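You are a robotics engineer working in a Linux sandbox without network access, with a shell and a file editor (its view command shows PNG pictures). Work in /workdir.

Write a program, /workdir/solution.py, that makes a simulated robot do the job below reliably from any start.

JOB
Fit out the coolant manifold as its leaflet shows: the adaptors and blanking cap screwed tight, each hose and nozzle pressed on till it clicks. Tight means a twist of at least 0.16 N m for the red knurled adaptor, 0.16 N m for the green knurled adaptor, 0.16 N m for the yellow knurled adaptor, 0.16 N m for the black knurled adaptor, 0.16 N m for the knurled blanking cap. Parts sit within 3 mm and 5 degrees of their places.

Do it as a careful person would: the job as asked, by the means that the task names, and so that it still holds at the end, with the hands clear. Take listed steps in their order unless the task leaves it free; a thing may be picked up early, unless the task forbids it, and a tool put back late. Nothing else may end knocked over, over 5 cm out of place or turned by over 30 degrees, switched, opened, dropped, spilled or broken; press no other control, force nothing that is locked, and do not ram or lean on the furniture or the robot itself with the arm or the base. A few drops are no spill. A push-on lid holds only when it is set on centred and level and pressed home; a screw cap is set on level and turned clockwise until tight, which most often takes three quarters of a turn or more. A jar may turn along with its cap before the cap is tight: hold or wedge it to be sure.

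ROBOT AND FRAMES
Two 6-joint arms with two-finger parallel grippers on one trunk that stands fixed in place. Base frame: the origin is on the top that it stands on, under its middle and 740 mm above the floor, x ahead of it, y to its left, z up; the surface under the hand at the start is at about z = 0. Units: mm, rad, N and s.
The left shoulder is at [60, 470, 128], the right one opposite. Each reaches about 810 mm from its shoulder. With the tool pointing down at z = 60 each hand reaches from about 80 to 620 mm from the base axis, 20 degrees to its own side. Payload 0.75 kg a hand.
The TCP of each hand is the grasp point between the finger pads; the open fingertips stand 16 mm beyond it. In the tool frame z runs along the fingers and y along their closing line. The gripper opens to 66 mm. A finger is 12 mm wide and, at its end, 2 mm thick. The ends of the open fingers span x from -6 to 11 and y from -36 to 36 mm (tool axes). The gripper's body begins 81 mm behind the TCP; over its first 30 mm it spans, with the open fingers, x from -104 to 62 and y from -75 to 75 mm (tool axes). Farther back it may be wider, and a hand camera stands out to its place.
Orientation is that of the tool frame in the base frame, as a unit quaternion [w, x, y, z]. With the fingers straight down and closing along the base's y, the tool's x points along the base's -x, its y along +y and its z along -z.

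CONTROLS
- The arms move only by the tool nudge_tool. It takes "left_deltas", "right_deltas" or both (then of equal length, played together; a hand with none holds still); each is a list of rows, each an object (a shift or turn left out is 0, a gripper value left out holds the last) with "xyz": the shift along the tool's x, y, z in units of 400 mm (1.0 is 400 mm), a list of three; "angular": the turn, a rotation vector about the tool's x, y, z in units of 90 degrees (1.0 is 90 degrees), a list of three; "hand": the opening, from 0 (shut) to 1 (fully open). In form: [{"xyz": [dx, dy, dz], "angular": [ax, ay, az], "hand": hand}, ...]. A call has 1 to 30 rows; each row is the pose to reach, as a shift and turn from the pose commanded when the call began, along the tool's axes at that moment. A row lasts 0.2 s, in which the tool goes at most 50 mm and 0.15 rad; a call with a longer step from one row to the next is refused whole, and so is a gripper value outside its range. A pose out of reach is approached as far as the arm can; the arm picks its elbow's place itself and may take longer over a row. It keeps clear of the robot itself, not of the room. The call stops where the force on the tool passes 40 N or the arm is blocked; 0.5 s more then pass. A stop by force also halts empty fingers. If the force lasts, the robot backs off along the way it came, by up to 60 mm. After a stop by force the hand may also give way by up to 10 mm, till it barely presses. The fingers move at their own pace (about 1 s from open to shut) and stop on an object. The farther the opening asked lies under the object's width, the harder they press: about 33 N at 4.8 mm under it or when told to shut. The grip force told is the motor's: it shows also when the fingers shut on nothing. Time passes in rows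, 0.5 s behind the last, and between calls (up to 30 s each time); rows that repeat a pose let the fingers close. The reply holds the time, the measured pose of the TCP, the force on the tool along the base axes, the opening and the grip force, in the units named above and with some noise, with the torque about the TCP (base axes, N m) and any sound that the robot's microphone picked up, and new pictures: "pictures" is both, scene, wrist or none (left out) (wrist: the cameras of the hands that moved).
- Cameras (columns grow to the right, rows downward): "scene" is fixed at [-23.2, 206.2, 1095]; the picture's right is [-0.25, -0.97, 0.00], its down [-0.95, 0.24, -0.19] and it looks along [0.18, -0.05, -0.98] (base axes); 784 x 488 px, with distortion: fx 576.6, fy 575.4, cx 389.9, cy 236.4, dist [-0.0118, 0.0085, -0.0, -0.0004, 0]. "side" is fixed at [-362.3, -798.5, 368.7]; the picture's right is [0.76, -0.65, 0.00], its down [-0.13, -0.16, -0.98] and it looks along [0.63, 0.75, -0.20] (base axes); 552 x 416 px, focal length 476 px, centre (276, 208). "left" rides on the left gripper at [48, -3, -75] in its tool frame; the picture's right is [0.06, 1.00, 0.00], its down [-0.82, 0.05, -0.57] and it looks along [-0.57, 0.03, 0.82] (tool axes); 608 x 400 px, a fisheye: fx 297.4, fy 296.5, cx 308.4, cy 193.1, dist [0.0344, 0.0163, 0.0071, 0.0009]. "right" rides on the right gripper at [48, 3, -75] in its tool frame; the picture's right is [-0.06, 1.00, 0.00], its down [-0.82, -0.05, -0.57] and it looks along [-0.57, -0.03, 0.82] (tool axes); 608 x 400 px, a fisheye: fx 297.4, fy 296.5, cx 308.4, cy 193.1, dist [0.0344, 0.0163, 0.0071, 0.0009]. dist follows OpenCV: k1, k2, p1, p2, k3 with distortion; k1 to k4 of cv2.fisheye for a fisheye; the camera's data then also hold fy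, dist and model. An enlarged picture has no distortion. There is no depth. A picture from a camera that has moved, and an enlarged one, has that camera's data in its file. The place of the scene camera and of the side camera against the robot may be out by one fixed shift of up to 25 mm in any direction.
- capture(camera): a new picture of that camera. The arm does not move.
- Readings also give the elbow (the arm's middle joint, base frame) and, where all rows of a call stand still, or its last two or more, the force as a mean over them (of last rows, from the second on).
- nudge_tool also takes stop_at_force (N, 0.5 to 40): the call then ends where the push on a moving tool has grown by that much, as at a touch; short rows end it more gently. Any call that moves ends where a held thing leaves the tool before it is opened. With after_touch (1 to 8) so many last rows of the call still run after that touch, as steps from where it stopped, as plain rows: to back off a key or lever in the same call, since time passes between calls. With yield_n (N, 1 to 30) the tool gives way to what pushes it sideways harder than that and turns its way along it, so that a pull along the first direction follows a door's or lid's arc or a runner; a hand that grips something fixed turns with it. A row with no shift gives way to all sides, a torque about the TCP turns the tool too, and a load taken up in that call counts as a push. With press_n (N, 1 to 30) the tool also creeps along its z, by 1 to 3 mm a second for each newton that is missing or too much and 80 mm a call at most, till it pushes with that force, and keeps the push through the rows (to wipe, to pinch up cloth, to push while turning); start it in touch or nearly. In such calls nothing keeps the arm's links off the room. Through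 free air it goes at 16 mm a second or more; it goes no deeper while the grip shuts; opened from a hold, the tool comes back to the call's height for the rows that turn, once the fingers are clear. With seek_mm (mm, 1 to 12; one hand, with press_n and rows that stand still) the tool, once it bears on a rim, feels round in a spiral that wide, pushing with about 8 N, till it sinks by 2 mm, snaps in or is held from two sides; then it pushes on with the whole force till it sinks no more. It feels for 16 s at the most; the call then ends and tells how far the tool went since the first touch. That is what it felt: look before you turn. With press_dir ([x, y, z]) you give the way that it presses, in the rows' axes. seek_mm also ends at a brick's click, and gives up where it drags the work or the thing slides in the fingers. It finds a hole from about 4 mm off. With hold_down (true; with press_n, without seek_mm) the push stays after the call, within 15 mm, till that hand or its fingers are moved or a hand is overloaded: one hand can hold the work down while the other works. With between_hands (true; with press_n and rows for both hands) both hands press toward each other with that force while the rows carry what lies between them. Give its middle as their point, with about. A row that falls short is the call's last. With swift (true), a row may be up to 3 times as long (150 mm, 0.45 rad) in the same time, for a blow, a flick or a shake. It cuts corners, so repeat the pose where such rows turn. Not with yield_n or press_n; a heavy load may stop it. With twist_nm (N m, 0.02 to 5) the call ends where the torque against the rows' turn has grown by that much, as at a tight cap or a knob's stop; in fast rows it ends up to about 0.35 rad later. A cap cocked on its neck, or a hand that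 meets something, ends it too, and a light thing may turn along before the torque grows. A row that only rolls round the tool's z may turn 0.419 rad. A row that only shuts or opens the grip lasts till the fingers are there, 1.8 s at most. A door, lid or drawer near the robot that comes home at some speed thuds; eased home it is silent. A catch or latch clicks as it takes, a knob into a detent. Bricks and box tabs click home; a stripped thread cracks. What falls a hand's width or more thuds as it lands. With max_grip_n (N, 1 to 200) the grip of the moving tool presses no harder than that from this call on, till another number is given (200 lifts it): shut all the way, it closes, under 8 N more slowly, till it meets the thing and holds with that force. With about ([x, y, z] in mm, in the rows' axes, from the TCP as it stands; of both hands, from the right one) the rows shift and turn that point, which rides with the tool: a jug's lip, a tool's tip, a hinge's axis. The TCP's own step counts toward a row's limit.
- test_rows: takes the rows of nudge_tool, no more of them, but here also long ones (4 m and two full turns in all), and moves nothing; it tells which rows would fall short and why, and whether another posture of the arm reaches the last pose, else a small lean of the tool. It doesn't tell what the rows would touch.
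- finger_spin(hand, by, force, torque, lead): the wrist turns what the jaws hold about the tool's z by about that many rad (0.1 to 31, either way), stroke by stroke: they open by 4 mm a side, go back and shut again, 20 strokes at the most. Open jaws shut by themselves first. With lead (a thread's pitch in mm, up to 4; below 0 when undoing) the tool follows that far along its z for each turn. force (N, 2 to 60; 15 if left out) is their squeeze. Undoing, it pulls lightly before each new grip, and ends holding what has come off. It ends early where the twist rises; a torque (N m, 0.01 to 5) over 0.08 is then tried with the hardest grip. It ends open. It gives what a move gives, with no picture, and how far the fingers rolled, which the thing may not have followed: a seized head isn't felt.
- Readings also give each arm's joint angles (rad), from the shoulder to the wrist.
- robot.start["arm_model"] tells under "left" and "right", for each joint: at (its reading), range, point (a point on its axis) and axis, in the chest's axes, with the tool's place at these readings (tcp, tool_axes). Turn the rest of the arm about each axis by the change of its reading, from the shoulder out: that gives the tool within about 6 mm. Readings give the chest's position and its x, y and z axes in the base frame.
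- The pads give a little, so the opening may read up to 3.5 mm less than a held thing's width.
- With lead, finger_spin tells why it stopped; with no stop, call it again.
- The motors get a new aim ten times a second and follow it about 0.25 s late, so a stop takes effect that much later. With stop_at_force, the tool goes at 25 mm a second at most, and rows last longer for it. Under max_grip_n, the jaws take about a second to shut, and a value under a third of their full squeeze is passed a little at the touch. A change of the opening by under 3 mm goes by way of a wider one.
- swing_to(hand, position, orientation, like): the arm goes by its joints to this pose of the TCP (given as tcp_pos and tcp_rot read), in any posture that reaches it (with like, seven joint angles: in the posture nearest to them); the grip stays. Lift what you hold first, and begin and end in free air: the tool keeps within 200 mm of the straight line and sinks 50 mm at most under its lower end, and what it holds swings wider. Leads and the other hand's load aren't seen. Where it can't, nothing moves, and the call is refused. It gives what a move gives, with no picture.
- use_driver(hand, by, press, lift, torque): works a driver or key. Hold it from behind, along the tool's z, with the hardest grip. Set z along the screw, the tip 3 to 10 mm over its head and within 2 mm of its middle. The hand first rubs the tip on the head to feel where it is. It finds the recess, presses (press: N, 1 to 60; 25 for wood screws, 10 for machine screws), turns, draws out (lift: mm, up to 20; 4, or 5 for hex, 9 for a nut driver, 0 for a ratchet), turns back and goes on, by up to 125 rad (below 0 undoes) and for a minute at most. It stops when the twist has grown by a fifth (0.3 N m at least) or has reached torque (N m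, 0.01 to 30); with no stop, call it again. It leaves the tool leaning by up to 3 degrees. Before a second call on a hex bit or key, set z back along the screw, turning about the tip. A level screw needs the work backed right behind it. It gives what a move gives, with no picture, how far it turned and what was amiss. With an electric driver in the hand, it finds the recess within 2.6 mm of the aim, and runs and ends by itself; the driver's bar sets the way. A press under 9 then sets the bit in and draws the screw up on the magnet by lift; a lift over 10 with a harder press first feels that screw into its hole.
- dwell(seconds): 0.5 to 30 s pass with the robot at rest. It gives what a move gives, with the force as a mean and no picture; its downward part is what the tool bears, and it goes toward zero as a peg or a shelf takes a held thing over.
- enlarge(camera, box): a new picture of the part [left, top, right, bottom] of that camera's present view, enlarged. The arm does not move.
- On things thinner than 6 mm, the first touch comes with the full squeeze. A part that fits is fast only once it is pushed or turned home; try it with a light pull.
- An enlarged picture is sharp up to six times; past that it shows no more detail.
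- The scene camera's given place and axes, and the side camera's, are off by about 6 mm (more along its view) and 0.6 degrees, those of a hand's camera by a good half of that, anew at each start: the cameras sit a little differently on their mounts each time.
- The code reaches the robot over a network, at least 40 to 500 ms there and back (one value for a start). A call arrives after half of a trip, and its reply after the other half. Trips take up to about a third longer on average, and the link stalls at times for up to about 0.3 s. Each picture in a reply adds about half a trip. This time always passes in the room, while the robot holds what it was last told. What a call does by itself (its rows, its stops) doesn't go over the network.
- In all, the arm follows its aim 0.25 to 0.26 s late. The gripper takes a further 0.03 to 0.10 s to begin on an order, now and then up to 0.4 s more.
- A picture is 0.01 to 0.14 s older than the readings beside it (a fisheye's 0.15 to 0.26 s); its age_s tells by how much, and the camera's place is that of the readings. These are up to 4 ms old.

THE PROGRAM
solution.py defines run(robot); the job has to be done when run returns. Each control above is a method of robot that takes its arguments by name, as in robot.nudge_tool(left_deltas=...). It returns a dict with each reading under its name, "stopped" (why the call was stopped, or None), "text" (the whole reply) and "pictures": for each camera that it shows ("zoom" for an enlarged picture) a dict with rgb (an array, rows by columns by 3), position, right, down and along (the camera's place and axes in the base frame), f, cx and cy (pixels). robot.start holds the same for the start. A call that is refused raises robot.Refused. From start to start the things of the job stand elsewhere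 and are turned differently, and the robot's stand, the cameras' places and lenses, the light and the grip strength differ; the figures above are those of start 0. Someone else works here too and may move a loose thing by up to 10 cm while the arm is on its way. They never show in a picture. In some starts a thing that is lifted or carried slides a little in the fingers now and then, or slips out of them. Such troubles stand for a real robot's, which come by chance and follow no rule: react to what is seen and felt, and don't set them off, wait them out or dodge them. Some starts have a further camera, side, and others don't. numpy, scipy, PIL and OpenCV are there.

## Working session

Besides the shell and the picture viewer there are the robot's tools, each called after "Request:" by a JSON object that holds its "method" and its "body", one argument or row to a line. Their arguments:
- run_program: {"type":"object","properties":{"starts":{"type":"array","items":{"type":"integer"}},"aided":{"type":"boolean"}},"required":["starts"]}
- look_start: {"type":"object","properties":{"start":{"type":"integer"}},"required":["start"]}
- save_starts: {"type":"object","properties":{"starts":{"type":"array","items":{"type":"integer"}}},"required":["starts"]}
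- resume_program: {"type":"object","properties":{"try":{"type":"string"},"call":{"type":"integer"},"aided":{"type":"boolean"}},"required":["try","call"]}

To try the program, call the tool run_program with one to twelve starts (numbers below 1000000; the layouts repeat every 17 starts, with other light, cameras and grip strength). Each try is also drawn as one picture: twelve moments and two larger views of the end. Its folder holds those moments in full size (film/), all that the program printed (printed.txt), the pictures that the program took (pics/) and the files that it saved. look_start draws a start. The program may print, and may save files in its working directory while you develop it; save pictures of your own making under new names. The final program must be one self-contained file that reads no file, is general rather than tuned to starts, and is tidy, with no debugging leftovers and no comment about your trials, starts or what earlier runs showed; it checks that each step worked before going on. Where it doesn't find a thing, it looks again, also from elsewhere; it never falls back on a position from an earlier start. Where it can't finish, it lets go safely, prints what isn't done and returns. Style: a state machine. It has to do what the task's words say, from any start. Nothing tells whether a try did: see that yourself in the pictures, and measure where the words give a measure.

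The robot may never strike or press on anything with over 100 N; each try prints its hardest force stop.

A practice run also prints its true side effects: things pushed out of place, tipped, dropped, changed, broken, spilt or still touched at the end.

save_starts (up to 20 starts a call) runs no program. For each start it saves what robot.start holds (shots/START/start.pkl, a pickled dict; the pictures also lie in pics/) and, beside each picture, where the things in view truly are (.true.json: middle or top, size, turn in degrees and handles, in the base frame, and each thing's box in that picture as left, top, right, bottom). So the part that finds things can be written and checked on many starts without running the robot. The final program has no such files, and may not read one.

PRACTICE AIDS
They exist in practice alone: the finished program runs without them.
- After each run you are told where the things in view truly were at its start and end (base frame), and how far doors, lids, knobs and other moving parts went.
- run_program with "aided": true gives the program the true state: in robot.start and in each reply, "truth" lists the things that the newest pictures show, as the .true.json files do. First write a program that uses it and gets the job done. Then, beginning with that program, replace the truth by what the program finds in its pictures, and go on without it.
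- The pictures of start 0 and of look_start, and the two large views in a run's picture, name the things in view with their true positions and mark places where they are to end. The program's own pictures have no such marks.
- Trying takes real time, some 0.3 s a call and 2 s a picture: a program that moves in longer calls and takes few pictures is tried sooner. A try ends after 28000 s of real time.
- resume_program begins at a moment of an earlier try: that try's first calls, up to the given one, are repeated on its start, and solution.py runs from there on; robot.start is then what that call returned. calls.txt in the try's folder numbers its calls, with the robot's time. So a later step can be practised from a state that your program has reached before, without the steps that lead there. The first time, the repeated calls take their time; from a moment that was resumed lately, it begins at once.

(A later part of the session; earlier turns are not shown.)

```bash
cd /workdir; cat src/50_bench.py
```

```text
# ---------------------------------------------------------------- finding things

WORK_AREA = vec(30, -400), vec(600, 440)
ON_BENCH = spread((200, 200, 0), (0, 0, 10))


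def template_peaks(pictures, colour, height, template, count=1, near_y=None):
    """Where a template, turned a little either way, best fits this colour in the plan view of any picture."""
    xs, ys = np.arange(40, 660, 2.0), np.arange(-540, 480, 2.0)
    points = grid(xs, ys, [height]).reshape(len(xs), len(ys), 3)
    local = grid(np.arange(-150, 151, 2), np.arange(-250, 251, 2), [0])
    yaws, poses = np.arange(-20, 21, 2) * DEG, []
    scores = np.zeros((len(yaws), len(xs), len(ys)), np.float32)
    for picture in pictures:
        seen = np.array([picture.sees(row) for row in points])
        plan = np.float32(seen * (colour.likeness(sample(picture.lab, picture.project(points))) - 0.25))
        for yaw, best in zip(yaws, scores):
            inside, around = (cv2.filter2D(plan, -1, np.float32(mask / mask.sum()).reshape(151, -1),
                                           borderType=cv2.BORDER_CONSTANT) for mask in template(local @ turn(Z * yaw)))
            np.maximum(best, (inside - around) * (inside > 0.05), out=best)
    if near_y is not None:
        scores[:, :, abs(ys - near_y) > 200] = 0
    for _ in range(count):
        k, i, j = np.unravel_index(scores.argmax(), scores.shape)
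        if scores[k, i, j] > 0.3:
            poses.append(Pose(vec(xs[i], ys[j], 0), turn(Z * yaws[k])))
        scores[:, :, abs(ys - ys[j]) < 110] = 0
    return poses


def block_template(block):
    def template(points):
        distance = block.distance(points + block.middle)
        return distance < 0, (distance > 2) & (distance < 12)
    return template


def ports_template(points):
    nearest = np.clip(np.round(points[:, 1] / PORT_PITCH), -2, 2) * PORT_PITCH
    distance = np.hypot(points[:, 0], points[:, 1] - nearest)
    return distance < 8, (distance > 12) & (distance < 18)


def leaflet_template(points):
    x, y = points[:, 0], abs(points[:, 1])
    return (x > 0) & (x < 24) & (y < 210), (x > -20) & (x < 24) & (y < 235) & ((x < 0) | (y > 215))


def roundness(light, seen):
    """How strongly a plan view has edges in all directions round each place."""
    gx, gy = cv2.Sobel(light, -1, 1, 0) / 8, cv2.Sobel(light, -1, 0, 1) / 8
    keep = cv2.erode(seen.astype(np.uint8), np.ones((3, 3))) / np.maximum(np.hypot(gx, gy), 8)
    xx, xy, yy = (cv2.GaussianBlur(a * b * keep ** 2, (0, 0), 3.2) for a, b in ((gx, gx), (gx, gy), (gy, gy)))
    return np.sqrt(np.maximum((xx + yy) / 2 - np.hypot((xx - yy) / 2, xy), 0))


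def sightings(part, pose, pictures):
    return [seen for seen in (Sighting(picture, part.shape, pose, part) for picture in pictures) if seen]


def backing(seen):
    """How many whole views some sightings add up to, and the share of their outlines that is confirmed."""
    weights = np.array([min(s.scale, 1.5) * len(s.points) for s in seen])
    views = sum(len(s.points) / s.whole for s in seen)
    return views, weights @ [s.support() for s in seen] / weights.sum() if seen else 0.0


def bore_shown(part, pose, pictures):
    """How strongly the pictures speak for, or against, a hole in the foot of a part with this pose."""
    return sum((seen.find_edges(1.2)[1] - 0.4) @ (np.linalg.norm(seen.points - pose.p, axis=1) < 8)
               for seen in sightings(part, pose, pictures))


def scan(part, pose, pictures, shifts):
    """The best of these shifts over the bench for a pose, with its score."""
    total, weights = np.zeros(len(shifts)), 0.3
    for seen in sightings(part, pose, pictures):
        pixels = seen.picture.project(seen.middle + shifts) - seen.picture.project(seen.middle)
        weight = min(seen.scale, 1.5) * len(seen.points) / seen.whole
        total, weights = total + weight * seen.scores(pixels, 1.5 * seen.scale), weights + weight
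    return total.max() / weights, pose.shifted(shifts[total.argmax()])


def best_views(spot, pictures):
    probe = spot + grid([-8, 8], [-8, 8], [0, 10])
    worth = [picture.sees(probe).mean() * min(picture.lens.focal[0] / np.linalg.norm(spot - picture.pose.p), 1.4)
             for picture in pictures]
    return [pictures[k] for k in np.argsort(worth)[::-1][:7] if worth[k] > 0.15]


class Match:
    """A pose for a part, refined against several pictures, and how well they bear it out."""

    def __init__(self, part, pose, pictures, sigma):
        shape, correction = part.shape, np.zeros(6)
        centred = Pose(pose.apply(shape.middle), pose.R)
        for reach in (3, 2, 2, 1.5, 1.2):
            h, b = np.diag(sigma ** -2), -correction / sigma ** 2
            for seen in sightings(part, pose, pictures):
                about = twist_map(-seen.middle)
                h_twist, b_twist = seen.equations(*seen.find_edges(reach), 0.6 * reach)
                h, b = h + about.T @ h_twist @ about, b + about.T @ b_twist
            correction += np.linalg.solve(h, b)
            pose = centred.moved(correction) @ Pose(-shape.middle)
        self.part, self.shape, self.pose = part, shape, pose
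        seen = sightings(part, pose, pictures)
        self.views, self.support = backing(seen)
        rarity = np.interp(angle(pose.axis, Z) / DEG, [5, 10, 125, 150], [0, 0.05, 0.05, 0.15])
        weight = np.mean([s.whole for s in seen]) ** 0.3 * np.sqrt(ramp(self.views, 0, 2.5)) if seen else 3.0
        self.evidence = (self.support - 0.4 - rarity) * weight

    def overlaps(self, other):
        core = self.pose.apply(self.shape.spheres[0])
        return other.shape.distance(other.pose.local(core)).min() < 1


class Bench:
    """Everything on the bench, as the pictures have shown it."""

    def __init__(self, link):
        self.estimate = Estimate()
        self.arms = [Arm(link, self.estimate, name) for name in ("left", "right")]
        self.scene_camera = self.manifold = self.wheel_board = self.leaflet = None
        self.ports, self.boards, self.pegs, self.labels, self.fixtures = [], [], [], [], []
        self.fixtures += self.fixed_on(Frame(self.estimate, Pose(np.zeros(3)), np.zeros(6)), ON_ROBOT_STAND)
        self.parts = {name: Part(self.estimate, name, column, level)
                      for column, (_, stack) in enumerate(LEAFLET) for level, name in enumerate(stack)}

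    @staticmethod
    def fixed_on(parent, entries):
        return [Fixed(shape, Pose(place), parent) for shape, place in entries]

    def parts_that_are(self, *statuses):
        return [part for part in self.parts.values() if part.status in statuses]

    def carrier(self, part):
        """The port or the part that a part goes onto."""
        return self.parts[LEAFLET[part.column][1][part.level - 1]] if part.level else self.ports[part.column]

    def is_due(self, part):
        return part.level == 0 or self.carrier(part).status == "fitted"

    def seat(self, part, screwed=0.0):
        """A part's pose on its carrier, in the carrier's frame."""
        return Pose(Z * (self.carrier(part).shape.height - part.overlap - screwed))

    def seat_pose(self, part):
        return self.carrier(part).pose @ self.seat(part)

    def on_seat(self, part, pose):
        """Whether a part with this pose would sit on its carrier."""
        return self.is_due(part) and np.linalg.norm(pose.p - self.seat_pose(part).p + 2 * Z) < 6

    def as_fitted(self, part):
        """A part's shape at the place where it is to end."""
        if part.level:
            return Fixed(part.shape, self.seat(part), self.as_fitted(self.carrier(part)))
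        return Fixed(part.shape, self.seat(part, THREAD_LENGTH), self.carrier(part))

    def top(self, part):
        """The height of a part's top, with whatever is fitted on it."""
        stack = [part] + [other for other in self.parts_that_are("fitted") if other.parent is part]
        return max(each.pose.apply(each.shape.skin)[:, 2].max() for each in stack)

    def solids(self):
        return self.fixtures + self.boards + self.pegs + self.parts_that_are("loose", "seated", "fitted")

    def things(self):
        return self.solids() + self.labels + self.parts_that_are("held")

    def scene_picture(self, shots):
        view = top_view(shots)
        if self.scene_camera is None:
            self.scene_camera = Frame(self.estimate, camera_pose(view), spread(18, 0.6))
        picture = Picture(view, self.scene_camera)
        picture.robot_spheres = [arm.spheres() for arm in self.arms]
        return picture

    def absorb(self, picture, searches=3):
        """Fit the model to a picture, old or new."""
        for thing in self.boards + self.parts_that_are("loose"):
            self.estimate.loosen(thing.block, spread((0.15, 0.15, 0), 0))
        things, arm = self.things(), picture.arm
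        if arm:
            reading = arm.joints.reading
            arm.recall(picture)
            self.estimate.loosen(arm.joints.block, np.full(6, 0.02 * DEG))
            things += [arm.fingers] * (picture.opening > FULL_OPENING - 1)
        absorb(self.estimate, picture, things, searches)
        if arm:
            arm.joints.reading = reading

    def refit(self, pictures):
        """Go over pictures again, now that their poses are roughly known."""
        self.estimate.cov *= 4
        for picture in pictures:
            self.absorb(picture, searches=0)

    def find_fixtures(self, pictures):
        """Enter the manifold, the boards and the leaflets, as far as they are missing and the pictures show them."""
        if not self.manifold:
            for pose in template_peaks(pictures, BRASS, 44, ports_template):
                self.add_manifold(pose)
        if len(self.boards) < 2:
            for pose in template_peaks(pictures, BEIGE, 12, block_template(BOARD), count=2):
                if all(abs(pose.p[1] - board.pose.p[1]) > 110 for board in self.boards):
                    self.boards.append(Thing(self.estimate, BOARD, pose, ON_BENCH))
                    self.pegs += self.fixed_on(self.boards[-1], ON_BOARD)
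        if not self.wheel_board:
            for pose in template_peaks(pictures, BROWN, 12, block_template(WHEEL_BOARD)):
                self.wheel_board = board = Thing(self.estimate, WHEEL_BOARD, pose, ON_BENCH)
                self.fixtures += [board, Fixed(SHEET, WHEEL_SHEET_EDGE @ SHEET_LEAN, board)]
                self.fixtures += self.fixed_on(board, ON_WHEEL_BOARD)
        if self.manifold and not self.leaflet:
            for pose in template_peaks(pictures, PAPER, 2, leaflet_template, near_y=self.manifold.pose.p[1]):
                self.leaflet = Fixed(SHEET, self.manifold.pose.inverse() @ pose @ SHEET_LEAN, self.manifold)
                self.fixtures.append(self.leaflet)

    def add_manifold(self, pose):
        self.manifold = Thing(self.estimate, MANIFOLD, pose, ON_BENCH)
        for k, (colour, _) in enumerate(LEAFLET):
            y = (2 - k) * PORT_PITCH
            self.ports.append(Thing(self.estimate, PORT, Pose(vec(0, y, MANIFOLD.height)),
                                    spread((0.1, 0.3, 0), 0), self.manifold))
            if colour:
                self.labels.append(Fixed(Label(colour), Pose(vec(-20.5, y, 17)), self.manifold))
        self.fixtures += [self.manifold] + self.ports + self.fixed_on(self.manifold, ON_MANIFOLD)

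    def floor(self, point):
        """The height of what a part at this point would stand on."""
        on_board = any(board.shape.distance(board.pose.local(vec(*point[:2], 6))) < 0 for board in self.boards)
        return MANIFOLD.height if point[2] > MANIFOLD.height else BOARD.height if on_board else 0.0

    def spots(self, colour, pictures, on_manifold=False):
        """Free places where the pictures show this colour or, for grey, anything round; the clearest first."""
        xs, ys = (np.arange(low, high, 3.0) for low, high in zip(*WORK_AREA))
        points = grid(xs, ys, [12 + MANIFOLD.height * on_manifold]).reshape(len(xs), len(ys), 3)
        total, weights = 0, 0.2
        for picture in pictures:
            seen = np.array([picture.sees(row) for row in points])
            lab = sample(picture.lab, picture.project(points))
            shown = (2 * roundness(lab[..., 0], seen) if colour is GREY
                     else cv2.GaussianBlur(colour.likeness(lab), (0, 0), 1.5))
            nearness = picture.lens.focal[0] / np.linalg.norm(points - picture.pose.p, axis=-1)
            weight = seen * np.minimum(nearness, 1.2) ** 2
            total, weights = total + weight * shown, weights + weight
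        presence = total / weights
        if on_manifold:
            presence *= MANIFOLD.distance(self.manifold.pose.local(points)) < 14
        for thing in self.fixtures + self.parts_that_are("loose", "seated", "fitted"):
            presence *= thing.shape.distance(thing.pose.local(points)) > 3
        spots = []
        while presence.max() > 0.2 and len(spots) < 12:
            spots.append(points[np.unravel_index(presence.argmax(), presence.shape)])
            presence[np.linalg.norm(points - spots[-1], axis=-1) < 24] = 0
        return spots

    def resting(self, shape, spot, axis):
        """The pose in which a shape with this axis lies with its middle over a spot."""
        foot = spot - axis * shape.height / 2
        return Pose(vec(*foot[:2], self.floor(spot) + shape.depth(axis)), align(Z, axis))

    def match(self, part, spot, pictures, toppled):
        """The best pose of a part near a spot: upright, or else leaning, lying or upside down."""
        shape, steps = part.shape, np.arange(-14, 15, 2.0)
        if not toppled:
            poses = [Pose(vec(*spot[:2], z)) for z in {self.floor(spot + 14 * heading(a)) for a in range(6)}]
            poses = [scan(part, pose, pictures, grid(steps, steps, [0]))[1] for pose in poses]
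            return max((Match(part, pose, pictures, spread((6, 6, 1), 1)) for pose in poses),
                       key=lambda match: match.evidence)
        slants = [(25, 8), (90, 24 if shape.height > 55 else 12)]
        slants += [(108, 12)] * ("nozzle" in part.name) + [(179, 1)] * (shape.height < 40)
        tried = []
        for slant, count in slants:
            for yaw in np.arange(count) * 2 * np.pi / count:
                axis = heading(yaw) * np.sin(slant * DEG) + Z * np.cos(slant * DEG)
                shifts = grid(steps * max(1.0, shape.height / 45), steps, [0]) @ turn(Z * yaw).T
                tried.append(scan(part, self.resting(shape, spot, axis), pictures[:4], shifts))
        tried.sort(key=lambda entry: -entry[0])
        return max((Match(part, pose, pictures, spread((6, 6, 4), 12)) for _, pose in tried[:5]),
                   key=lambda match: match.evidence)

    def find_parts(self, pictures, colours=(RED, GREEN, ORANGE, YELLOW, BLUE, BLACK, GREY)):
        """Look for the lost parts, also where they last were and on their carriers."""
        for colour in colours:
            lost = [part for part in self.parts_that_are("lost") if part.shape.colour is colour]
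            if not lost or not self.manifold:
                continue
            for picture in pictures:
                picture.put_in_view(self.things())
            spots = self.spots(colour, pictures)
            if any(part.tries for part in lost if part.searches):
                spots = self.spots(colour, pictures, on_manifold=True)[:2] + spots
            options = {part: [Match(part, pose, best_views(pose.apply(part.shape.middle), pictures), spread(3, 3))
                              for pose in [part.pose] + [self.seat_pose(part)] * (part.tries > 0)] for part in lost}
            for toppled in (False, True):
                for spot in spots:
                    views = best_views(spot, pictures)
                    for part in lost:
                        options[part].append(self.match(part, spot, views, toppled))
                chosen = self.assign(options)
                sure = [match for match in chosen if match.support > 0.82]
                spots = [spot for spot in spots
                         if all(match.shape.distance(match.pose.local(spot)) > 10 for match in sure)]
                spots = spots[:3 * (len(lost) - len(sure))]
            for match in chosen:
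                self.set_down(match.part, match.pose, 200)

    def assign(self, options):
        """The set of matches, one to a part at most and none in another's place, with the most evidence."""
        shortlists, taken = [], self.fixtures + self.parts_that_are("loose", "seated", "fitted")
        for part, matches in options.items():
            fair = [match for match in matches if match.support > 0.5 and match.views > 0.6
                    and (self.on_seat(part, match.pose) or not any(match.overlaps(other) for other in taken))]
            shortlists.append(sorted(fair, key=lambda match: -match.evidence)[:6] + [None])
        sets = [[match for match in choice if match] for choice in itertools.product(*shortlists)]
        sets.sort(key=lambda chosen: -sum(match.evidence for match in chosen))
        return next(chosen for chosen in sets
                    if not any(a.overlaps(b) for a, b in itertools.combinations(chosen, 2)))

    def reverse_cap(self, pictures):
        """The cap's outline is alike either way round: turn it in the model if its bore shows at the other end."""
        cap = self.parts["blanking cap"]
        other_way = cap.pose @ Pose(Z * cap.shape.height, turn(X * np.pi))
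        wrong = cap.status == "loose" and bore_shown(cap, other_way, pictures) > bore_shown(cap, cap.pose, pictures) + 4
        if wrong:
            self.set_down(cap, other_way, 2)
        return wrong

    def set_down(self, part, pose, doubt):
        """Enter a part as standing free; one that is nearly upright stands flat, or sits on its carrier."""
        part.status, upright = "loose", angle(pose.axis, Z) < 7 * DEG
        floors = [z for z in (0, BOARD.height, MANIFOLD.height) if abs(pose.p[2] - z) < 3]
        if upright and floors:
            foot = pose.apply(part.shape.middle)
            part.place(Pose(vec(*foot[:2], floors[0])), spread((doubt, doubt, 0.2), (0.2, 0.2, 0)))
        elif upright and self.on_seat(part, pose):
            self.set_on(part)
        else:
            sunk = max(part.shape.depth(pose.axis) - pose.p[2], 0)
            part.place(pose.shifted(Z * sunk), spread((doubt, doubt, 1.5), 6))

    def set_on(self, part):
        part.status = "seated"
        part.place(self.seat(part), spread(1, 2), self.carrier(part))

    def fit_on(self, part):
        screwed = 0.0 if part.level else THREAD_LENGTH
        part.status = "fitted"
        part.place(self.seat(part, screwed), spread((0.3, 0.3, 0.3 + screwed / 4), 0.5), self.carrier(part))
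```

```bash
cd /workdir; cat src/60_plan.py
```

```text
# ---------------------------------------------------------------- planning

SPINS = [Pose(np.zeros(3), turn(Z * k * 15 * DEG)) for k in range(24)]
DETOUR_COST = 3.0
CAMERA_LEAN = -29 * DEG
NO_LOAD = np.zeros((0, 3))
LYING_SLANTS = {"cone nozzle": 109, "needle nozzle": 104, "stub nozzle": 111, "flare nozzle": 82}


class Hold:
    """A way for a part to sit between the fingers: gripped at a height, its axis leaning against the tool's."""

    def __init__(self, part, height, lean, cost):
        self.local = Pose(CONTACT, turn(Y * (np.pi + lean))) @ Pose(-Z * height)
        self.width, self.cost = 2 * part.shape.radius_at(height), cost
        self.firm = self.width > 20


def holds(part):
    """Collars are gripped for choice, else an adaptor's ball; a tall part had better not point at the camera."""
    slant, blinding = angle(part.pose.axis, Z), 2 * ramp(part.shape.height, 55, 95)
    if part.level == 1:
        heights = [(10, 0), (7 + HOSE_LINK, 0.25), (7 + 2 * HOSE_LINK, 0.5)][:int(part.shape.height / 26)]
    else:
        heights = [(10, 0), (12.5, 0.25), (15, 0.8)] + [(27, 1)] * ("adaptor" in part.name)
        heights += [(6.5, 0.3)] * int(slant > 130 * DEG)
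    return [Hold(part, height, lean, cost + blinding * ramp(abs(lean - CAMERA_LEAN), 25 * DEG, 5 * DEG))
            for height, cost in heights
            for lean in np.arange(-165, 181, 15) * DEG if abs(abs(lean) - slant) < 65 * DEG]


def loose_opening(part):
    return 2 * part.shape.radius + 12


class Move:
    """A tool pose that is reached from straight above, with the part's pose in the tool and on the bench."""

    def __init__(self, arm, local, target, opening, cost=0.0):
        self.arm, self.local, self.target, self.opening = arm, local, target, opening
        self.tool, self.rise, self.hold, self.onto_carrier = target @ local.inverse(), 48.0, None, False
        self.slant = np.arccos(np.clip(-self.tool.axis[2], -1, 1))
        self.cost = cost + 1.5 * (self.slant / (45 * DEG)) ** 1.5

    @property
    def start(self):
        return self.tool.shifted(Z * self.rise)


class Planner:
    """Chooses grips, places and routes that keep clear of everything on the bench as it now stands."""
    HORIZON = 25.0

    def __init__(self, bench, to_come=()):
        self.bench, self.solids = bench, [(thing, thing.pose) for thing in bench.solids() + list(to_come)]
        skins = [pose.apply(thing.shape.skin) for thing, pose in self.solids]
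        self.low, self.high = (np.array([extreme(skin, 0) for skin in skins]) for extreme in (np.min, np.max))

    def gaps(self, centres, radii, ignore=()):
        """Each sphere's distance from the nearest solid, up to the horizon."""
        gaps, pad = np.full(len(centres), self.HORIZON), (radii + self.HORIZON)[:, None]
        low, high = centres - pad, centres + pad
        for k in np.flatnonzero((self.low < high.max(0)).all(1) & (self.high > low.min(0)).all(1)):
            thing, pose = self.solids[k]
            near = ((low < self.high[k]) & (high > self.low[k])).all(1)
            if thing not in ignore and near.any():
                gaps[near] = np.minimum(gaps[near], thing.shape.distance(pose.local(centres[near])) - radii[near])
        return gaps

    def tightness(self, move, ignore):
        """What little room and a stretched arm add to a move's cost; None if it can't be made."""
        arm, tool = move.arm, move.tool
        centres, radii = hand_spheres(move.opening)
        centres, radii = tool.apply(centres), radii + 4 * (radii > 0)
        headroom = (centres[:, 2] - radii).min()
        if move.slant > 80 * DEG or headroom < 1:
            return None
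        readings = [arm.solve(pose, 0.12) for pose in (tool, move.start)]
        if any(reading is None for reading in readings) or abs(readings[0] - readings[1]).max() > 1:
            return None
        clearance = self.gaps(centres, radii, ignore).min()
        if clearance > 1:
            lifts = np.arange(9, move.rise, 9)
            links, link_radii = arm.joints.link_spheres(readings[0] + arm.joints.offsets)
            clearance = min(clearance, self.gaps(np.vstack([centres + Z * z for z in lifts] + [links]),
                                                 np.r_[np.tile(radii, len(lifts)), link_radii], ignore).min())
        if clearance <= 1:
            return None
        return (max(7 / clearance - 0.5, 0) + max(0.6 / headroom - 0.15, 0)
                + 0.5 * ramp(readings[1][2], 0.9, 0.5) + 0.03 * abs(readings[0][5]))

    def ranked(self, moves, ignore=(), limit=np.inf):
        """The moves that can be made, the cheapest first; each is checked only when its turn could come."""
        queue = sorted((move.cost, k, False, move) for k, move in enumerate(moves))
        while queue and queue[0][0] < limit:
            _, k, checked, move = heapq.heappop(queue)
            if checked:
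                yield move
            elif (tightness := self.tightness(move, ignore)) is not None:
                move.cost += tightness
                heapq.heappush(queue, (move.cost, k, True, move))

    def best(self, moves, part, limit=np.inf):
        """The cheapest of these moves with the part in the hand."""
        return next(self.ranked(moves, [part], limit), None)

    def picks(self, part, limit=np.inf):
        """The ways to take a part, the best first, each arm and hold once."""
        pose, top, moves, seen = axis_frame(part.pose.p, part.pose.axis), self.bench.top(part), [], set()
        for arm, hold, spin in itertools.product(self.bench.arms, holds(part), SPINS):
            widths = [2 * part.shape.radius] + [hold.width] * (not hold.firm)
            for width, room in itertools.product(widths, (20, 10)):
                move = Move(arm, hold.local, pose @ spin, width + room, hold.cost)
                move.rise, move.hold = max(50, top + 34 - move.tool.p[2]), hold
                moves.append(move)
        for move in self.ranked(moves, limit=limit):
            if (move.arm, move.hold) not in seen:
                seen.add((move.arm, move.hold))
                yield move

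    def regrip(self, part):
        """The best grip on a part that sits on its carrier, with the shut fingers clear of the rest of the stack."""
        centres, radii = hand_spheres(2 * part.shape.r[0] - 3)
        return next((move for move in self.picks(part)
                     if self.gaps(move.tool.apply(centres), radii, [part]).min() > 2), None)

    def fit(self, arm, part, local, limit=np.inf):
        """Onto the carrier; a hand that leans far can't be steered finely."""
        seat, steep = self.bench.seat_pose(part), 10 * ramp(angle(local.axis, -Z), 50 * DEG, 60 * DEG)
        move = self.best((Move(arm, local, seat @ spin, loose_opening(part), steep) for spin in SPINS), part, limit)
        if move:
            move.onto_carrier = True
        return move

    def fitter(self, part):
        """The arm nearest to a part's port."""
        port = self.bench.ports[part.column].pose.p
        return min(self.bench.arms, key=lambda arm: np.linalg.norm(arm.joints.shoulder - port))

    @functools.lru_cache(8)
    def free_spots(self, arm, part):
        """Open places on the bench for a part, the best for this arm and the part's fitter first."""
        spots = grid(np.arange(140, 500, 15), np.arange(-300, 330, 15), [8])
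        room = self.gaps(spots, np.full(len(spots), 45.0), [part]) + 45
        from_manifold = MANIFOLD.distance(self.bench.manifold.pose.local(spots))
        cost = 60 / np.maximum(room, 1) + 9 * (room < 28) + 9 * (from_manifold < 60)
        cost += np.linalg.norm(spots - part.pose.p, axis=1) / 600
        for user, weight in ((arm, 1), (self.fitter(part), 3)):
            stretch = np.linalg.norm((spots - user.joints.shoulder)[:, :2], axis=1)
            cost += weight * (ramp(stretch, 540, 620) + ramp(stretch, 270, 200))
        chosen = []
        while len(chosen) < 4 and cost.min() < 9:
            chosen.append((spots[cost.argmin()] * (X + Y), 0.5 * cost.min()))
            cost[np.linalg.norm(spots - spots[cost.argmin()], axis=1) < 40] = 9
        return chosen

    @functools.lru_cache(8)
    def resting_places(self, arm, part):
        """Poses on the bench with their costs: upright, so nearly upright that the part rights itself, or toppled."""
        shape, places = part.shape, []
        slants = [(0, 0)] + [(12, 0.5), (24, 1.5)] * (part.level != 1) + [(LYING_SLANTS.get(part.name, 90), None)]
        slants += [(180, None)] * int(angle(part.pose.axis, Z) > 150 * DEG and shape.r[-1] > 6)
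        for (spot, spot_cost), spin, (slant, cost) in itertools.product(self.free_spots(arm, part), SPINS[::2], slants):
            axes = spin.R @ turn(Y * slant * DEG)
            pose = Pose(spot - axes[:, 2] * (X + Y) * shape.height / 2 + Z * shape.depth(axes[:, 2]), axes)
            cost = self.toppled_cost(part, pose) if cost is None else cost
            if cost < np.inf:
                places += [(each, cost + spot_cost) for each in [pose, pose @ SPINS[12]][:1 + (slant > 0)]]
        return places

    def toppled_cost(self, part, pose):
        """What it would cost to take a part that lies so in a hold that can stand it up, or at least lay it down."""
        if self.gaps(pose.apply(part.shape.skin), np.zeros(len(part.shape.skin)), [part]).min() < 12:
            return np.inf
        leans = {135: 20} if pose.axis[2] < -0.9 else {60: 3, 75: 4.25} if part.level == 2 else {45: 1.75}
        next_holds = [Hold(part, 10, sign * lean * DEG, cost) for lean, cost in leans.items() for sign in (-1, 1)]
        move = self.best((Move(self.fitter(part), hold.local, pose @ spin, loose_opening(part), hold.cost)
                          for hold in next_holds for spin in SPINS[::12]), part)
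        return DETOUR_COST + part.tries + move.cost if move else np.inf

    def set_down(self, arm, part, local, limit=np.inf):
        return self.best((Move(arm, local, pose, loose_opening(part), cost)
                          for pose, cost in self.resting_places(arm, part)), part, limit)

    def plan(self, part, aside=False):
        """The best grip for taking a part to its place or, by a detour or to put it aside, to the bench."""
        best, best_cost = (None, None), np.inf
        for onward, detour in ((self.fit, 0), (self.set_down, DETOUR_COST))[aside:]:
            for pick in self.picks(part, best_cost - detour):
                limit = best_cost - detour - pick.cost
                if limit <= 0:
                    break
                move = (pick.hold.firm or detour) and onward(pick.arm, part, pick.local, limit)
                if move and self.route(pick.arm, pick.arm.reach(pick.start), pick.arm.reach(move.start),
                                       pick.opening, pick.local.apply(part.shape.skin)):
                    best, best_cost = (pick, move), pick.cost + move.cost + detour
        return best

    def gets_hemmed_in(self, part):
        """Whether a part beside the manifold will be much harder to take by the time that its turn comes."""
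        bench = self.bench
        if MANIFOLD.distance(bench.manifold.pose.local(part.middle)) > 50:
            return False
        to_come = [bench.as_fitted(other) for other in bench.parts.values()
                   if other.status != "fitted" and other.level <= part.level and other is not part]
        now = next(self.picks(part, 6), None)
        return bool(now) and not any(Planner(bench, to_come).picks(part, max(now.cost + 0.3, 1.3)))

    def in_the_way(self, part):
        """The loose parts that the hand would strike as it screws this part on."""
        centres, radii = hand_spheres(loose_opening(part))
        tool = self.bench.seat_pose(part) @ tool_down(Z * 15, 0)
        sweep = np.vstack([(tool @ spin).apply(centres) for spin in SPINS])
        return [other for other in self.bench.parts_that_are("loose") if other is not part and
                (other.shape.distance(other.pose.local(sweep)) - np.tile(radii, len(SPINS))).min() < 6]

    def clearance(self, arm, reading, opening, load=NO_LOAD):
        """How near the arm, with the points of a load in its tool frame, is to anything; and where the tool is."""
        tool = arm.joints.forward(reading + arm.joints.offsets)
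        hand, hand_radii = hand_spheres(round(opening))
        links, link_radii = arm.joints.link_spheres(reading + arm.joints.offsets)
        centres = np.vstack([tool.apply(hand), links, tool.apply(load)])
        radii = np.r_[hand_radii, link_radii, np.zeros(len(load))]
        return min(self.gaps(centres, radii).min(), (centres[:, 2] - radii).min()), tool.p

    def route(self, arm, start, goal, opening, load):
        """Postures that lead to the goal, as low as they can pass over things; None if there are none."""
        ends = [self.clearance(arm, reading, opening, load) for reading in (start, goal)]

        def clear(a, b):
            for reading in arm.joints.between(a, b, 14, 0.1):
                clearance, p = self.clearance(arm, reading, opening, load)
                if clearance < min([margin] + [c - 3 + widening * np.linalg.norm(p - end) for c, end in ends]):
                    return False
            return True

        rises = (0, 30, 65, 110, 170, 240)
        for margin, widening in ((22, 0.2), (15, 0.06), (10, 0.02)):
            ups = [q for q in (arm.raised(start, rise) for rise in rises) if clear(start, q)]
            downs = [q for q in (arm.raised(goal, rise) for rise in rises) if clear(q, goal)]
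            for i, j in sorted(itertools.product(range(len(ups)), range(len(downs))), key=sum):
                if clear(ups[i], downs[j]):
                    corners = [q for q in (ups[i], downs[j]) if q is not start and q is not goal] + [goal]
                    pace = (500, 9) if margin > 20 else (20, 0.1)
                    return [q for a, b in zip([start] + corners, corners) for q in arm.joints.between(a, b, *pace)]
        return None
```

```bash
cd /workdir; cat src/70_job.py
```

```text
# ---------------------------------------------------------------- the job

# Views of the bench for each hand's camera: x, y, z, yaw and pitch in degrees.
TOURS = {
    "left": [(230, 330, 190, 0, 0), (360, 300, 190, -30, 10), (300, 170, 190, -90, 0),
             (230, 90, 180, 0, 5), (380, 110, 170, -170, 0), (170, 170, 190, -110, 0)],
    "right": [(200, -250, 240, 0, 0), (330, -170, 210, 10, 10), (280, -130, 190, 90, 0),
              (230, -50, 180, 0, 5), (370, -110, 170, 170, 0), (170, -150, 190, 110, 0), (250, -390, 270, 0, 0)],
}
IN_FINGERS = spread((0.7, 0.3, 0.6), (0.7, 1, 0))
STROKE = 5.2
SNUG_TWIST, TIGHT_TWIST, FULL_TWIST = 0.15, 0.19, 0.32  # as read, in N m: the wrist's friction is in them
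MISS_SHIFTS = [(0, 0), (0, 0), (2.2, 0), (-2.2, 0), (0, 2.2), (0, -2.2), (4, 0), (-4, 0)]
MOST_TRIES, MOST_SEARCHES, MOST_STROKES, MOST_TROUBLES = 10, 3, 12, 40

State = enum.Enum("State", "SURVEY CHOOSE REPRESS APPROACH GRASP CARRY SET_DOWN SEAT SNAP SCREW VERIFY RECOVER "
                           "FINISH DONE")


def support(picture, part):
    """How much of a part's outline should be in a picture, and the share of this that is there."""
    seen = Sighting(picture, part.shape, part.pose, part)
    return (len(seen.points) / seen.whole * min(seen.scale, 1), seen.support()) if seen else (0.0, 0.0)


def swung(part, local, picture):
    """The pose in the tool that fits a picture best, of those that a held part can swing to between the pads."""
    tool = picture.pose @ picture.camera.local.inverse()

    def fit(pose):
        seen = Sighting(picture, part.shape, tool @ pose, part)
        return seen.find_edges(2.5)[1].mean() - 0.15 * angle(pose.axis, local.axis) if seen else 0.0

    return max((Pose(CONTACT, turn(Y * a)) @ local.shifted(-CONTACT) for a in np.arange(-80, 81, 2) * DEG), key=fit)


class Job:
    """The state machine; each state is the method of its name, which returns the next state."""

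    def __init__(self, robot):
        self.link = Link(robot)
        self.bench = Bench(self.link)
        self.arm = self.part = self.pick = self.put = None
        self.parked, self.troubles, self.troubles_in_hand = set(), 0, 0
        self.clicks_before, self.last_column, self.suspects, self.unclicked = 0, 0, None, 0

    def run(self):
        state = State.SURVEY
        while state is not State.DONE:
            try:
                state = getattr(self, state.name.lower())()
            except (Trouble, ValueError) as trouble:
                print(f"{state.name.lower()}, {self.part.name if self.part else 'no part'}: {trouble}")
                self.troubles += 1
                state = (State.DONE if state is State.FINISH else
                         State.RECOVER if self.troubles < MOST_TROUBLES else State.FINISH)
        for part in self.bench.parts.values():
            if part.status != "fitted":
                print(f"Not done: the {part.name} is {part.status}, not fitted.")
        if self.unclicked + max(self.open_joints, 0):
            print("Not done: a hose or a nozzle is in its place, but wasn't heard to click on for good.")

    # ---- what the states share

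    @property
    def load(self):
        return self.part if self.part and self.part.status == "held" else None

    @property
    def clicked_on(self):
        return [part for part in self.bench.parts_that_are("fitted") if part.level]

    @property
    def open_joints(self):
        """How many of the hoses and nozzles in place have popped off their carriers again."""
        return len(self.clicked_on) - self.link.clicks + self.link.pops

    def shoot(self, camera):
        return self.link.call("capture", camera=camera)["pictures"][camera]

    def route(self, arm, goal):
        load = self.load.local.apply(self.load.shape.skin) if self.load and arm is self.arm else NO_LOAD
        return Planner(self.bench).route(arm, arm.joints.reading, goal, arm.opening, load)

    def park(self, arm):
        if arm in self.parked:
            return
        rest, start = arm.reach(tool_down(vec(270, 450 * arm.side, 300), 0)), arm.joints.reading
        blind = [arm.raised(start, max(300 - arm.tool.pose.p[2], 0)), rest]
        arm.travel(self.bench.manifold and self.route(arm, rest) or blind)
        self.parked.add(arm)

    def go(self, arm, tool):
        """Bring one hand to a pose through free air, with the other one parked."""
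        for other in self.bench.arms:
            if other is not arm:
                self.park(other)
        self.arm, goal = arm, arm.reach(tool)
        route = self.route(arm, goal)
        if route is None:
            self.park(arm)
            route = self.route(arm, goal)
        if route is None:
            raise Trouble("there is no clear way")
        self.parked.discard(arm)
        arm.travel(route)

    def look(self):
        picture = self.arm.picture(self.shoot(self.arm.name))
        self.bench.absorb(picture)
        return picture

    def look_at_load(self):
        """Find the part in the fingers, where it may have slid or swung."""
        arm, part = self.arm, self.part
        if arm.opening < 6:
            raise Trouble("it has left the fingers")
        slide = np.r_[arm.tool.pose.R[2] * (X + Z), 0, 0, 0]
        swing = 1.5 * DEG * np.r_[np.cross(Y, part.local.p - CONTACT), Y]
        for doubt in (1, 5):
            before = part.local
            self.bench.estimate.loosen(part.block, doubt * np.array([slide, swing]))
            self.bench.estimate.loosen(part.block, doubt * spread(0.1, (0.3, 0.3, 0)))
            picture = self.look()
            if support(picture, part)[1] > 0.45:
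                return
            part.place(swung(part, before, picture), IN_FINGERS, arm.tool)
        raise Trouble("it can't be made out in the fingers")

    def check_hold(self):
        self.look_at_load()
        if angle(self.part.local.axis, self.put.local.axis) > 15 * DEG:
            raise Trouble("it has swung in the fingers")

    def scene_shots(self):
        """The scene camera's picture, and enlargements that cover the work area."""
        shot = self.shoot("scene")
        corners = Lens(shot).project(camera_pose(shot).local(grid((30, 600), (-480, 450), [0])))
        size = np.array(shot["rgb"].shape[1::-1])
        tile = size * 3 // 8
        low = np.clip(corners.min(0), 0, size - tile)
        high = np.clip(corners.max(0) - tile, low, size - tile)
        counts = np.ceil((high - low) / (tile - 6)).astype(int) + 1
        origins = grid(*map(np.linspace, low, high, counts)).astype(int)
        boxes = np.hstack([origins, origins + tile]).tolist()
        return [shot] + [self.link.call("enlarge", camera="scene", box=box)["pictures"]["zoom"] for box in boxes]

    def tour(self, arm, extra_yaw):
        """Pictures from all over one arm's side of the bench; a view that is in the way is taken from higher up."""
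        pictures = []
        self.arm = arm
        arm.grip(FULL_OPENING)
        for *place, yaw, pitch in TOURS[arm.name]:
            planner = Planner(self.bench)
            for rise in (0, 50, 100):
                tool = tool_down(vec(*place) + Z * rise, yaw * DEG + extra_yaw, pitch * DEG)
                reading = arm.solve(tool, 0.05)
                if reading is not None and planner.clearance(arm, reading, FULL_OPENING)[0] > 22:
                    self.go(arm, tool)
                    pictures.append(self.look())
                    break
        return pictures

    def release(self, rise):
        """Let go of the part and draw the hand up off it."""
        self.arm.grip(loose_opening(self.part))
        self.arm.lift(max(rise, self.bench.top(self.part) + 34 - self.arm.tool.pose.p[2]))

    # ---- the states

    def survey(self):
        """Look over the whole bench, calibrate on what is seen, and find every part that isn't fitted."""
        bench = self.bench
        for arm in bench.arms:
            self.park(arm)
        top = bench.scene_picture(self.scene_shots())
        if not bench.manifold:
            bench.find_fixtures([top])
            bench.absorb(top)
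            bench.find_parts([top], (RED, GREEN, ORANGE))
        bench.absorb(top)
        extra_yaw = 0.6 * max(part.searches for part in bench.parts.values())
        pictures = [top] + [picture for arm in bench.arms for picture in self.tour(arm, extra_yaw * arm.side)]
        bench.refit(pictures)
        bench.find_fixtures(pictures)
        for part in bench.parts_that_are("loose"):
            part.status = "lost"
        for part in self.clicked_on:
            views, share = backing(sightings(part, part.pose, pictures))
            if views > 0.6 and share < 0.3 or not bench.is_due(part):
                part.status = "lost"
        bench.find_parts(pictures)
        bench.refit(pictures)
        bench.reverse_cap(pictures)
        for part in bench.parts.values():
            part.searches = part.searches + 1 if part.status == "lost" else 0
        return State.CHOOSE

    def choose(self):
        """Take the leaflet's steps in order, the lowest part first, and clear away what is in the way."""
        bench, planner = self.bench, Planner(self.bench)
        self.part, self.troubles_in_hand = None, 0
        if any(part.searches < MOST_SEARCHES for part in bench.parts_that_are("lost")):
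            return State.SURVEY
        if self.open_joints > 0 and self.suspects != []:
            return State.REPRESS
        self.unclicked += max(self.open_joints, 0)
        self.link.pops -= self.open_joints
        self.suspects = None
        movable = [part for part in bench.parts_that_are("loose", "seated") if part.tries < MOST_TRIES]
        due = [part for part in movable if bench.is_due(part)]
        if not due:
            return State.FINISH
        part = min(due, key=lambda part: (part.level, part.tries // 4, bench.seat_pose(part).p[2] // 8,
                                          part.shape.height * (part.level == 1), planner.fitter(part).name))
        if part.status == "seated":
            part.tries += 1
            self.part, self.pick = part, planner.regrip(part) if part.level else None
            self.put = self.pick
            return State.APPROACH if self.pick else State.CHOOSE if part.level else State.SCREW
        others = sorted((other for other in movable if other is not part and other.status == "loose"),
                        key=lambda other: np.linalg.norm(other.middle - part.middle))
        early = [other for other in others if other.tries < 2 and planner.gets_hemmed_in(other)]
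        in_the_way = planner.in_the_way(part) if part.level == 0 else []
        neighbours = [other for other in others if other.tries < 2 and np.linalg.norm(other.middle - part.middle) < 90]
        for candidate in early + ([other for other in others if other in in_the_way] if in_the_way
                                  else [part] + neighbours):
            self.pick, self.put = planner.plan(candidate, aside=candidate is not part)
            if self.pick:
                self.part = candidate
                candidate.tries += 1
                return State.APPROACH
        part.tries += 1
        return State.CHOOSE

    def repress(self):
        """Something has popped off: press the parts of the stack last worked on, and then those next to it."""
        if self.suspects is None:
            near = sorted((part for part in self.clicked_on if abs(part.column - self.last_column) <= 1),
                          key=lambda part: (part.column != self.last_column, -part.level))
            own_hose = [part for part in near if part.column == self.last_column and part.level == 1]
            self.suspects = own_hose * 2 * (self.open_joints == 1) + near + own_hose * 3
        part = self.suspects.pop(0)
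        self.pick = self.put = Planner(self.bench).regrip(part) if part.status == "fitted" else None
        if not self.pick:
            return State.CHOOSE
        self.part = part
        return State.APPROACH

    def approach(self):
        """Come down over the part, looking on the way whether everything is still where it was."""
        arm, part, pick = self.pick.arm, self.part, self.pick
        self.go(arm, pick.start)
        arm.grip(pick.opening)
        for near in (False, True):
            tool = tool_for(pick.tool, pick.local, part.pose)
            arm.settle(arm.above(tool, 18) if near else tool.shifted(Z * pick.rise), 1.5)
            self.bench.estimate.loosen(part.block, spread((1, 1, 0), 0))
            picture = self.look()
            for other in [part] + [other for other in self.bench.parts_that_are("loose") if other.alarms < 2]:
                visible, share = support(picture, other)
                if visible > 0.2 and share < 0.3 if other is part else visible > 0.7 and share < 0.25:
                    other.alarms += 1
                    raise Trouble(f"the {other.name} isn't where it was")
            if part.shape.foot_rings and self.bench.reverse_cap([picture]):
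                return State.CHOOSE
        return State.GRASP

    def grasp(self):
        arm, part, pick = self.arm, self.part, self.pick
        tool = tool_for(pick.tool, pick.local, part.pose)
        if all(arm.lower(tool) > 3 for _ in range(2)):
            raise Trouble("the fingers met something")
        arm.settle(tool, 0.7)
        arm.grip(0)
        if not pick.hold.width - 6 < arm.opening < 2 * part.shape.radius + 3:
            raise Trouble("the fingers didn't close on it")
        self.clicks_before = self.link.clicks
        if part.status != "loose":
            return State.SNAP
        local = arm.tool.pose.inverse() @ part.pose
        lean = np.arctan2(local.axis[0], local.axis[2])
        part.place(Pose(local.p * (X + Z), turn(Y * lean)), IN_FINGERS, arm.tool)
        part.status, part.turned = "held", 0.0
        arm.lift(pick.rise)
        self.look_at_load()
        return State.CARRY

    def carry(self):
        """Take the part to its carrier if this grip allows that, else to an open place on the bench."""
        arm, part, planner = self.arm, self.part, Planner(self.bench)
        self.put = (self.troubles_in_hand == 0 and self.put.onto_carrier and planner.fit(arm, part, part.local)
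                    or planner.set_down(arm, part, part.local))
        if not self.put:
            raise Trouble("there is no place for it")
        self.go(arm, self.put.start)
        self.check_hold()
        return State.SEAT if self.put.onto_carrier else State.SET_DOWN

    def set_down(self):
        arm, part, put = self.arm, self.part, self.put
        tool = tool_for(put.tool, part.local, put.target)
        arm.settle(arm.above(tool, 14), 4)
        arm.lower(tool.shifted(-Z * 6), unsteered=np.inf)
        pose = part.pose
        upright = angle(pose.axis, Z) < 45 * DEG
        self.bench.set_down(part, Pose(pose.p * (X + Y)) if upright else pose, 4)
        self.release(put.rise)
        if support(self.look(), part)[1] < 0.4:
            raise Trouble("it didn't stay where it was set down")
        return State.CHOOSE

    def seat(self):
        """Lower the part over its carrier; if it stays up on the rim, lift it, look again and aim beside."""
        arm, part, put = self.arm, self.part, self.put

        def tool(height, shift=(0, 0)):
            seat = Pose(self.bench.seat_pose(part).p)
            sideways = np.cross(Z, put.tool.R[:, 1]) * shift[0] + put.tool.R[:, 1] * shift[1]
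            return tool_for(put.tool, part.local, seat).shifted(Z * height + sideways)

        def lower(shift):
            return arm.lower(tool(-4, shift), part.local.p, unsteered=part.overlap + 4) - 4

        self.last_column = part.column
        arm.settle(tool(put.rise), 3)
        for shift in MISS_SHIFTS:
            arm.settle(arm.above(tool(0), part.overlap + 14), 2)
            self.check_hold()
            arm.settle(arm.above(tool(0, shift), part.overlap + 12), 0.6, part.local.p)
            if lower(shift) < 0.6 * part.overlap or self.link.clicks > self.clicks_before:
                break
            low = arm.tool.pose.p[2]
            arm.lift(27)
            if part.level == 0 and arm.tool.pose.p[2] < low + 13:  # the thread holds it already
                lower(shift)
                break
        else:
            raise Trouble("it won't go over its carrier")
        if part.level:
            return State.SNAP
        self.bench.set_on(part)
        self.release(put.rise)
        return State.VERIFY

    def snap(self):
        """Press the part down till it clicks."""
        arm, part = self.arm, self.part
        for force in (8, 12, 17):
            if self.link.clicks == self.clicks_before:
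                arm.nudge([{}] * 10, press_n=force, press_dir=(arm.tool.pose.R.T @ -Z).tolist())
        if self.load and self.link.clicks == self.clicks_before:
            arm.lift(45)
            raise Trouble("it didn't click on")
        arm.relax()
        self.bench.fit_on(part)
        self.release(self.put.rise)
        return State.VERIFY

    def screw(self):
        """Run the part down its thread in quick strokes, and tighten it in slow ones."""
        part, arm = self.part, Planner(self.bench).fitter(self.part)
        port = self.bench.carrier(part)

        def tool(height):
            pose = tool_down(port.pose.apply(Z * (PORT.height - part.overlap + height)), 0)
            roll = arm.joints.inverse(pose)[5] - arm.joints.offsets[5]
            return pose @ Pose(np.zeros(3), turn(Z * (-STROKE / 2 - roll)))

        self.go(arm, tool(68))
        arm.grip(loose_opening(part) + 4)
        arm.settle(tool(68), 1.5)
        self.look()
        snug, twists = False, []
        for _ in range(MOST_STROKES):
            arm.settle(tool(18 - THREAD_LENGTH * min(part.turned / THREAD_TURN, 1)), 0.9)
            arm.grip(0)
            if not 20 < arm.opening < 29:
                raise Trouble("the fingers didn't close on it")
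            before, free_turn = arm.joints.reading[5], THREAD_TURN - 0.6 - part.turned
            try:
                if snug or free_turn < 0.5:
                    twists.append(self.tighten())
                    snug = twists[-1] > SNUG_TWIST
                else:
                    snug = self.run_down(min(free_turn, STROKE))
            finally:
                part.turned += arm.joints.reading[5] - before
            if twists and max(twists) > TIGHT_TWIST + 0.1 / len(twists) and part.turned > 0.85 * THREAD_TURN:
                self.bench.fit_on(part)
                self.release(48)
                return State.VERIFY
            arm.grip(loose_opening(part))
            arm.roll(before - arm.joints.reading[5])
        raise Trouble("it doesn't get tight")

    def run_down(self, by):
        """One quick stroke, the first with a light push; True if the twist stopped it."""
        push = {"press_n": 3} if self.part.turned < 1 else {}
        stopped = self.arm.roll(by, twist_nm=SNUG_TWIST, **push)["stopped"]
        if stopped and "torque" not in stopped:
            raise Trouble(stopped)
        if stopped or push:
            self.arm.relax()
        return bool(stopped)

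    def tighten(self):
        """One stroke in small steps, as a stop on torque would spring back; returns the twist that it reached."""
        arm, twists, held = self.arm, np.zeros(1), 0.0
        start = arm.tool.pose.p
        while (held < FULL_TWIST and (twists > SNUG_TWIST).sum() < 7 and arm.joints.reading[5] < STROKE / 2
               and np.linalg.norm(arm.tool.pose.p - start) < 5):
            twists = np.append(twists, arm.twist(0.1 if twists.max() > SNUG_TWIST else 0.2))
            held = np.sort(twists)[-2]
        return held

    def verify(self):
        """See the part stand on its carrier, with the hand off it."""
        part = self.part
        visible, share = support(self.look(), part)
        if visible > 0.2 and share < 0.35:
            part.status = "lost"
            raise Trouble("it isn't on its carrier")
        return State.SCREW if part.status == "seated" else State.CHOOSE

    def recover(self):
        """Set a held part down; otherwise free the hand and look over the bench again."""
        arm, part = self.arm, self.part
        if arm and arm not in self.parked:
            if self.load and arm.opening > 6 and self.troubles_in_hand < 3:
                self.troubles_in_hand += 1
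                arm.lift(20)
                return State.CARRY
            self.let_go()
            arm.lift(70)
        if part and part.status != "fitted":
            part.place(part.pose, spread(3, 2))
            part.status = "lost"
        self.part = None
        return State.SURVEY

    def let_go(self):
        """Open the fingers, after lowering what they hold onto whatever is beneath it."""
        arm = self.arm
        if self.load and arm.opening > 6:
            arm.lower(arm.tool.pose.shifted(-Z * (self.load.pose.apply(self.load.shape.skin)[:, 2].min() + 3)))
        if arm.opening < 34:
            arm.grip(40)

    def finish(self):
        if self.arm and self.arm not in self.parked:
            self.let_go()
            self.arm.lift(40)
        for arm in self.bench.arms:
            self.park(arm)
        return State.DONE


def run(robot):
    Job(robot).run()
```

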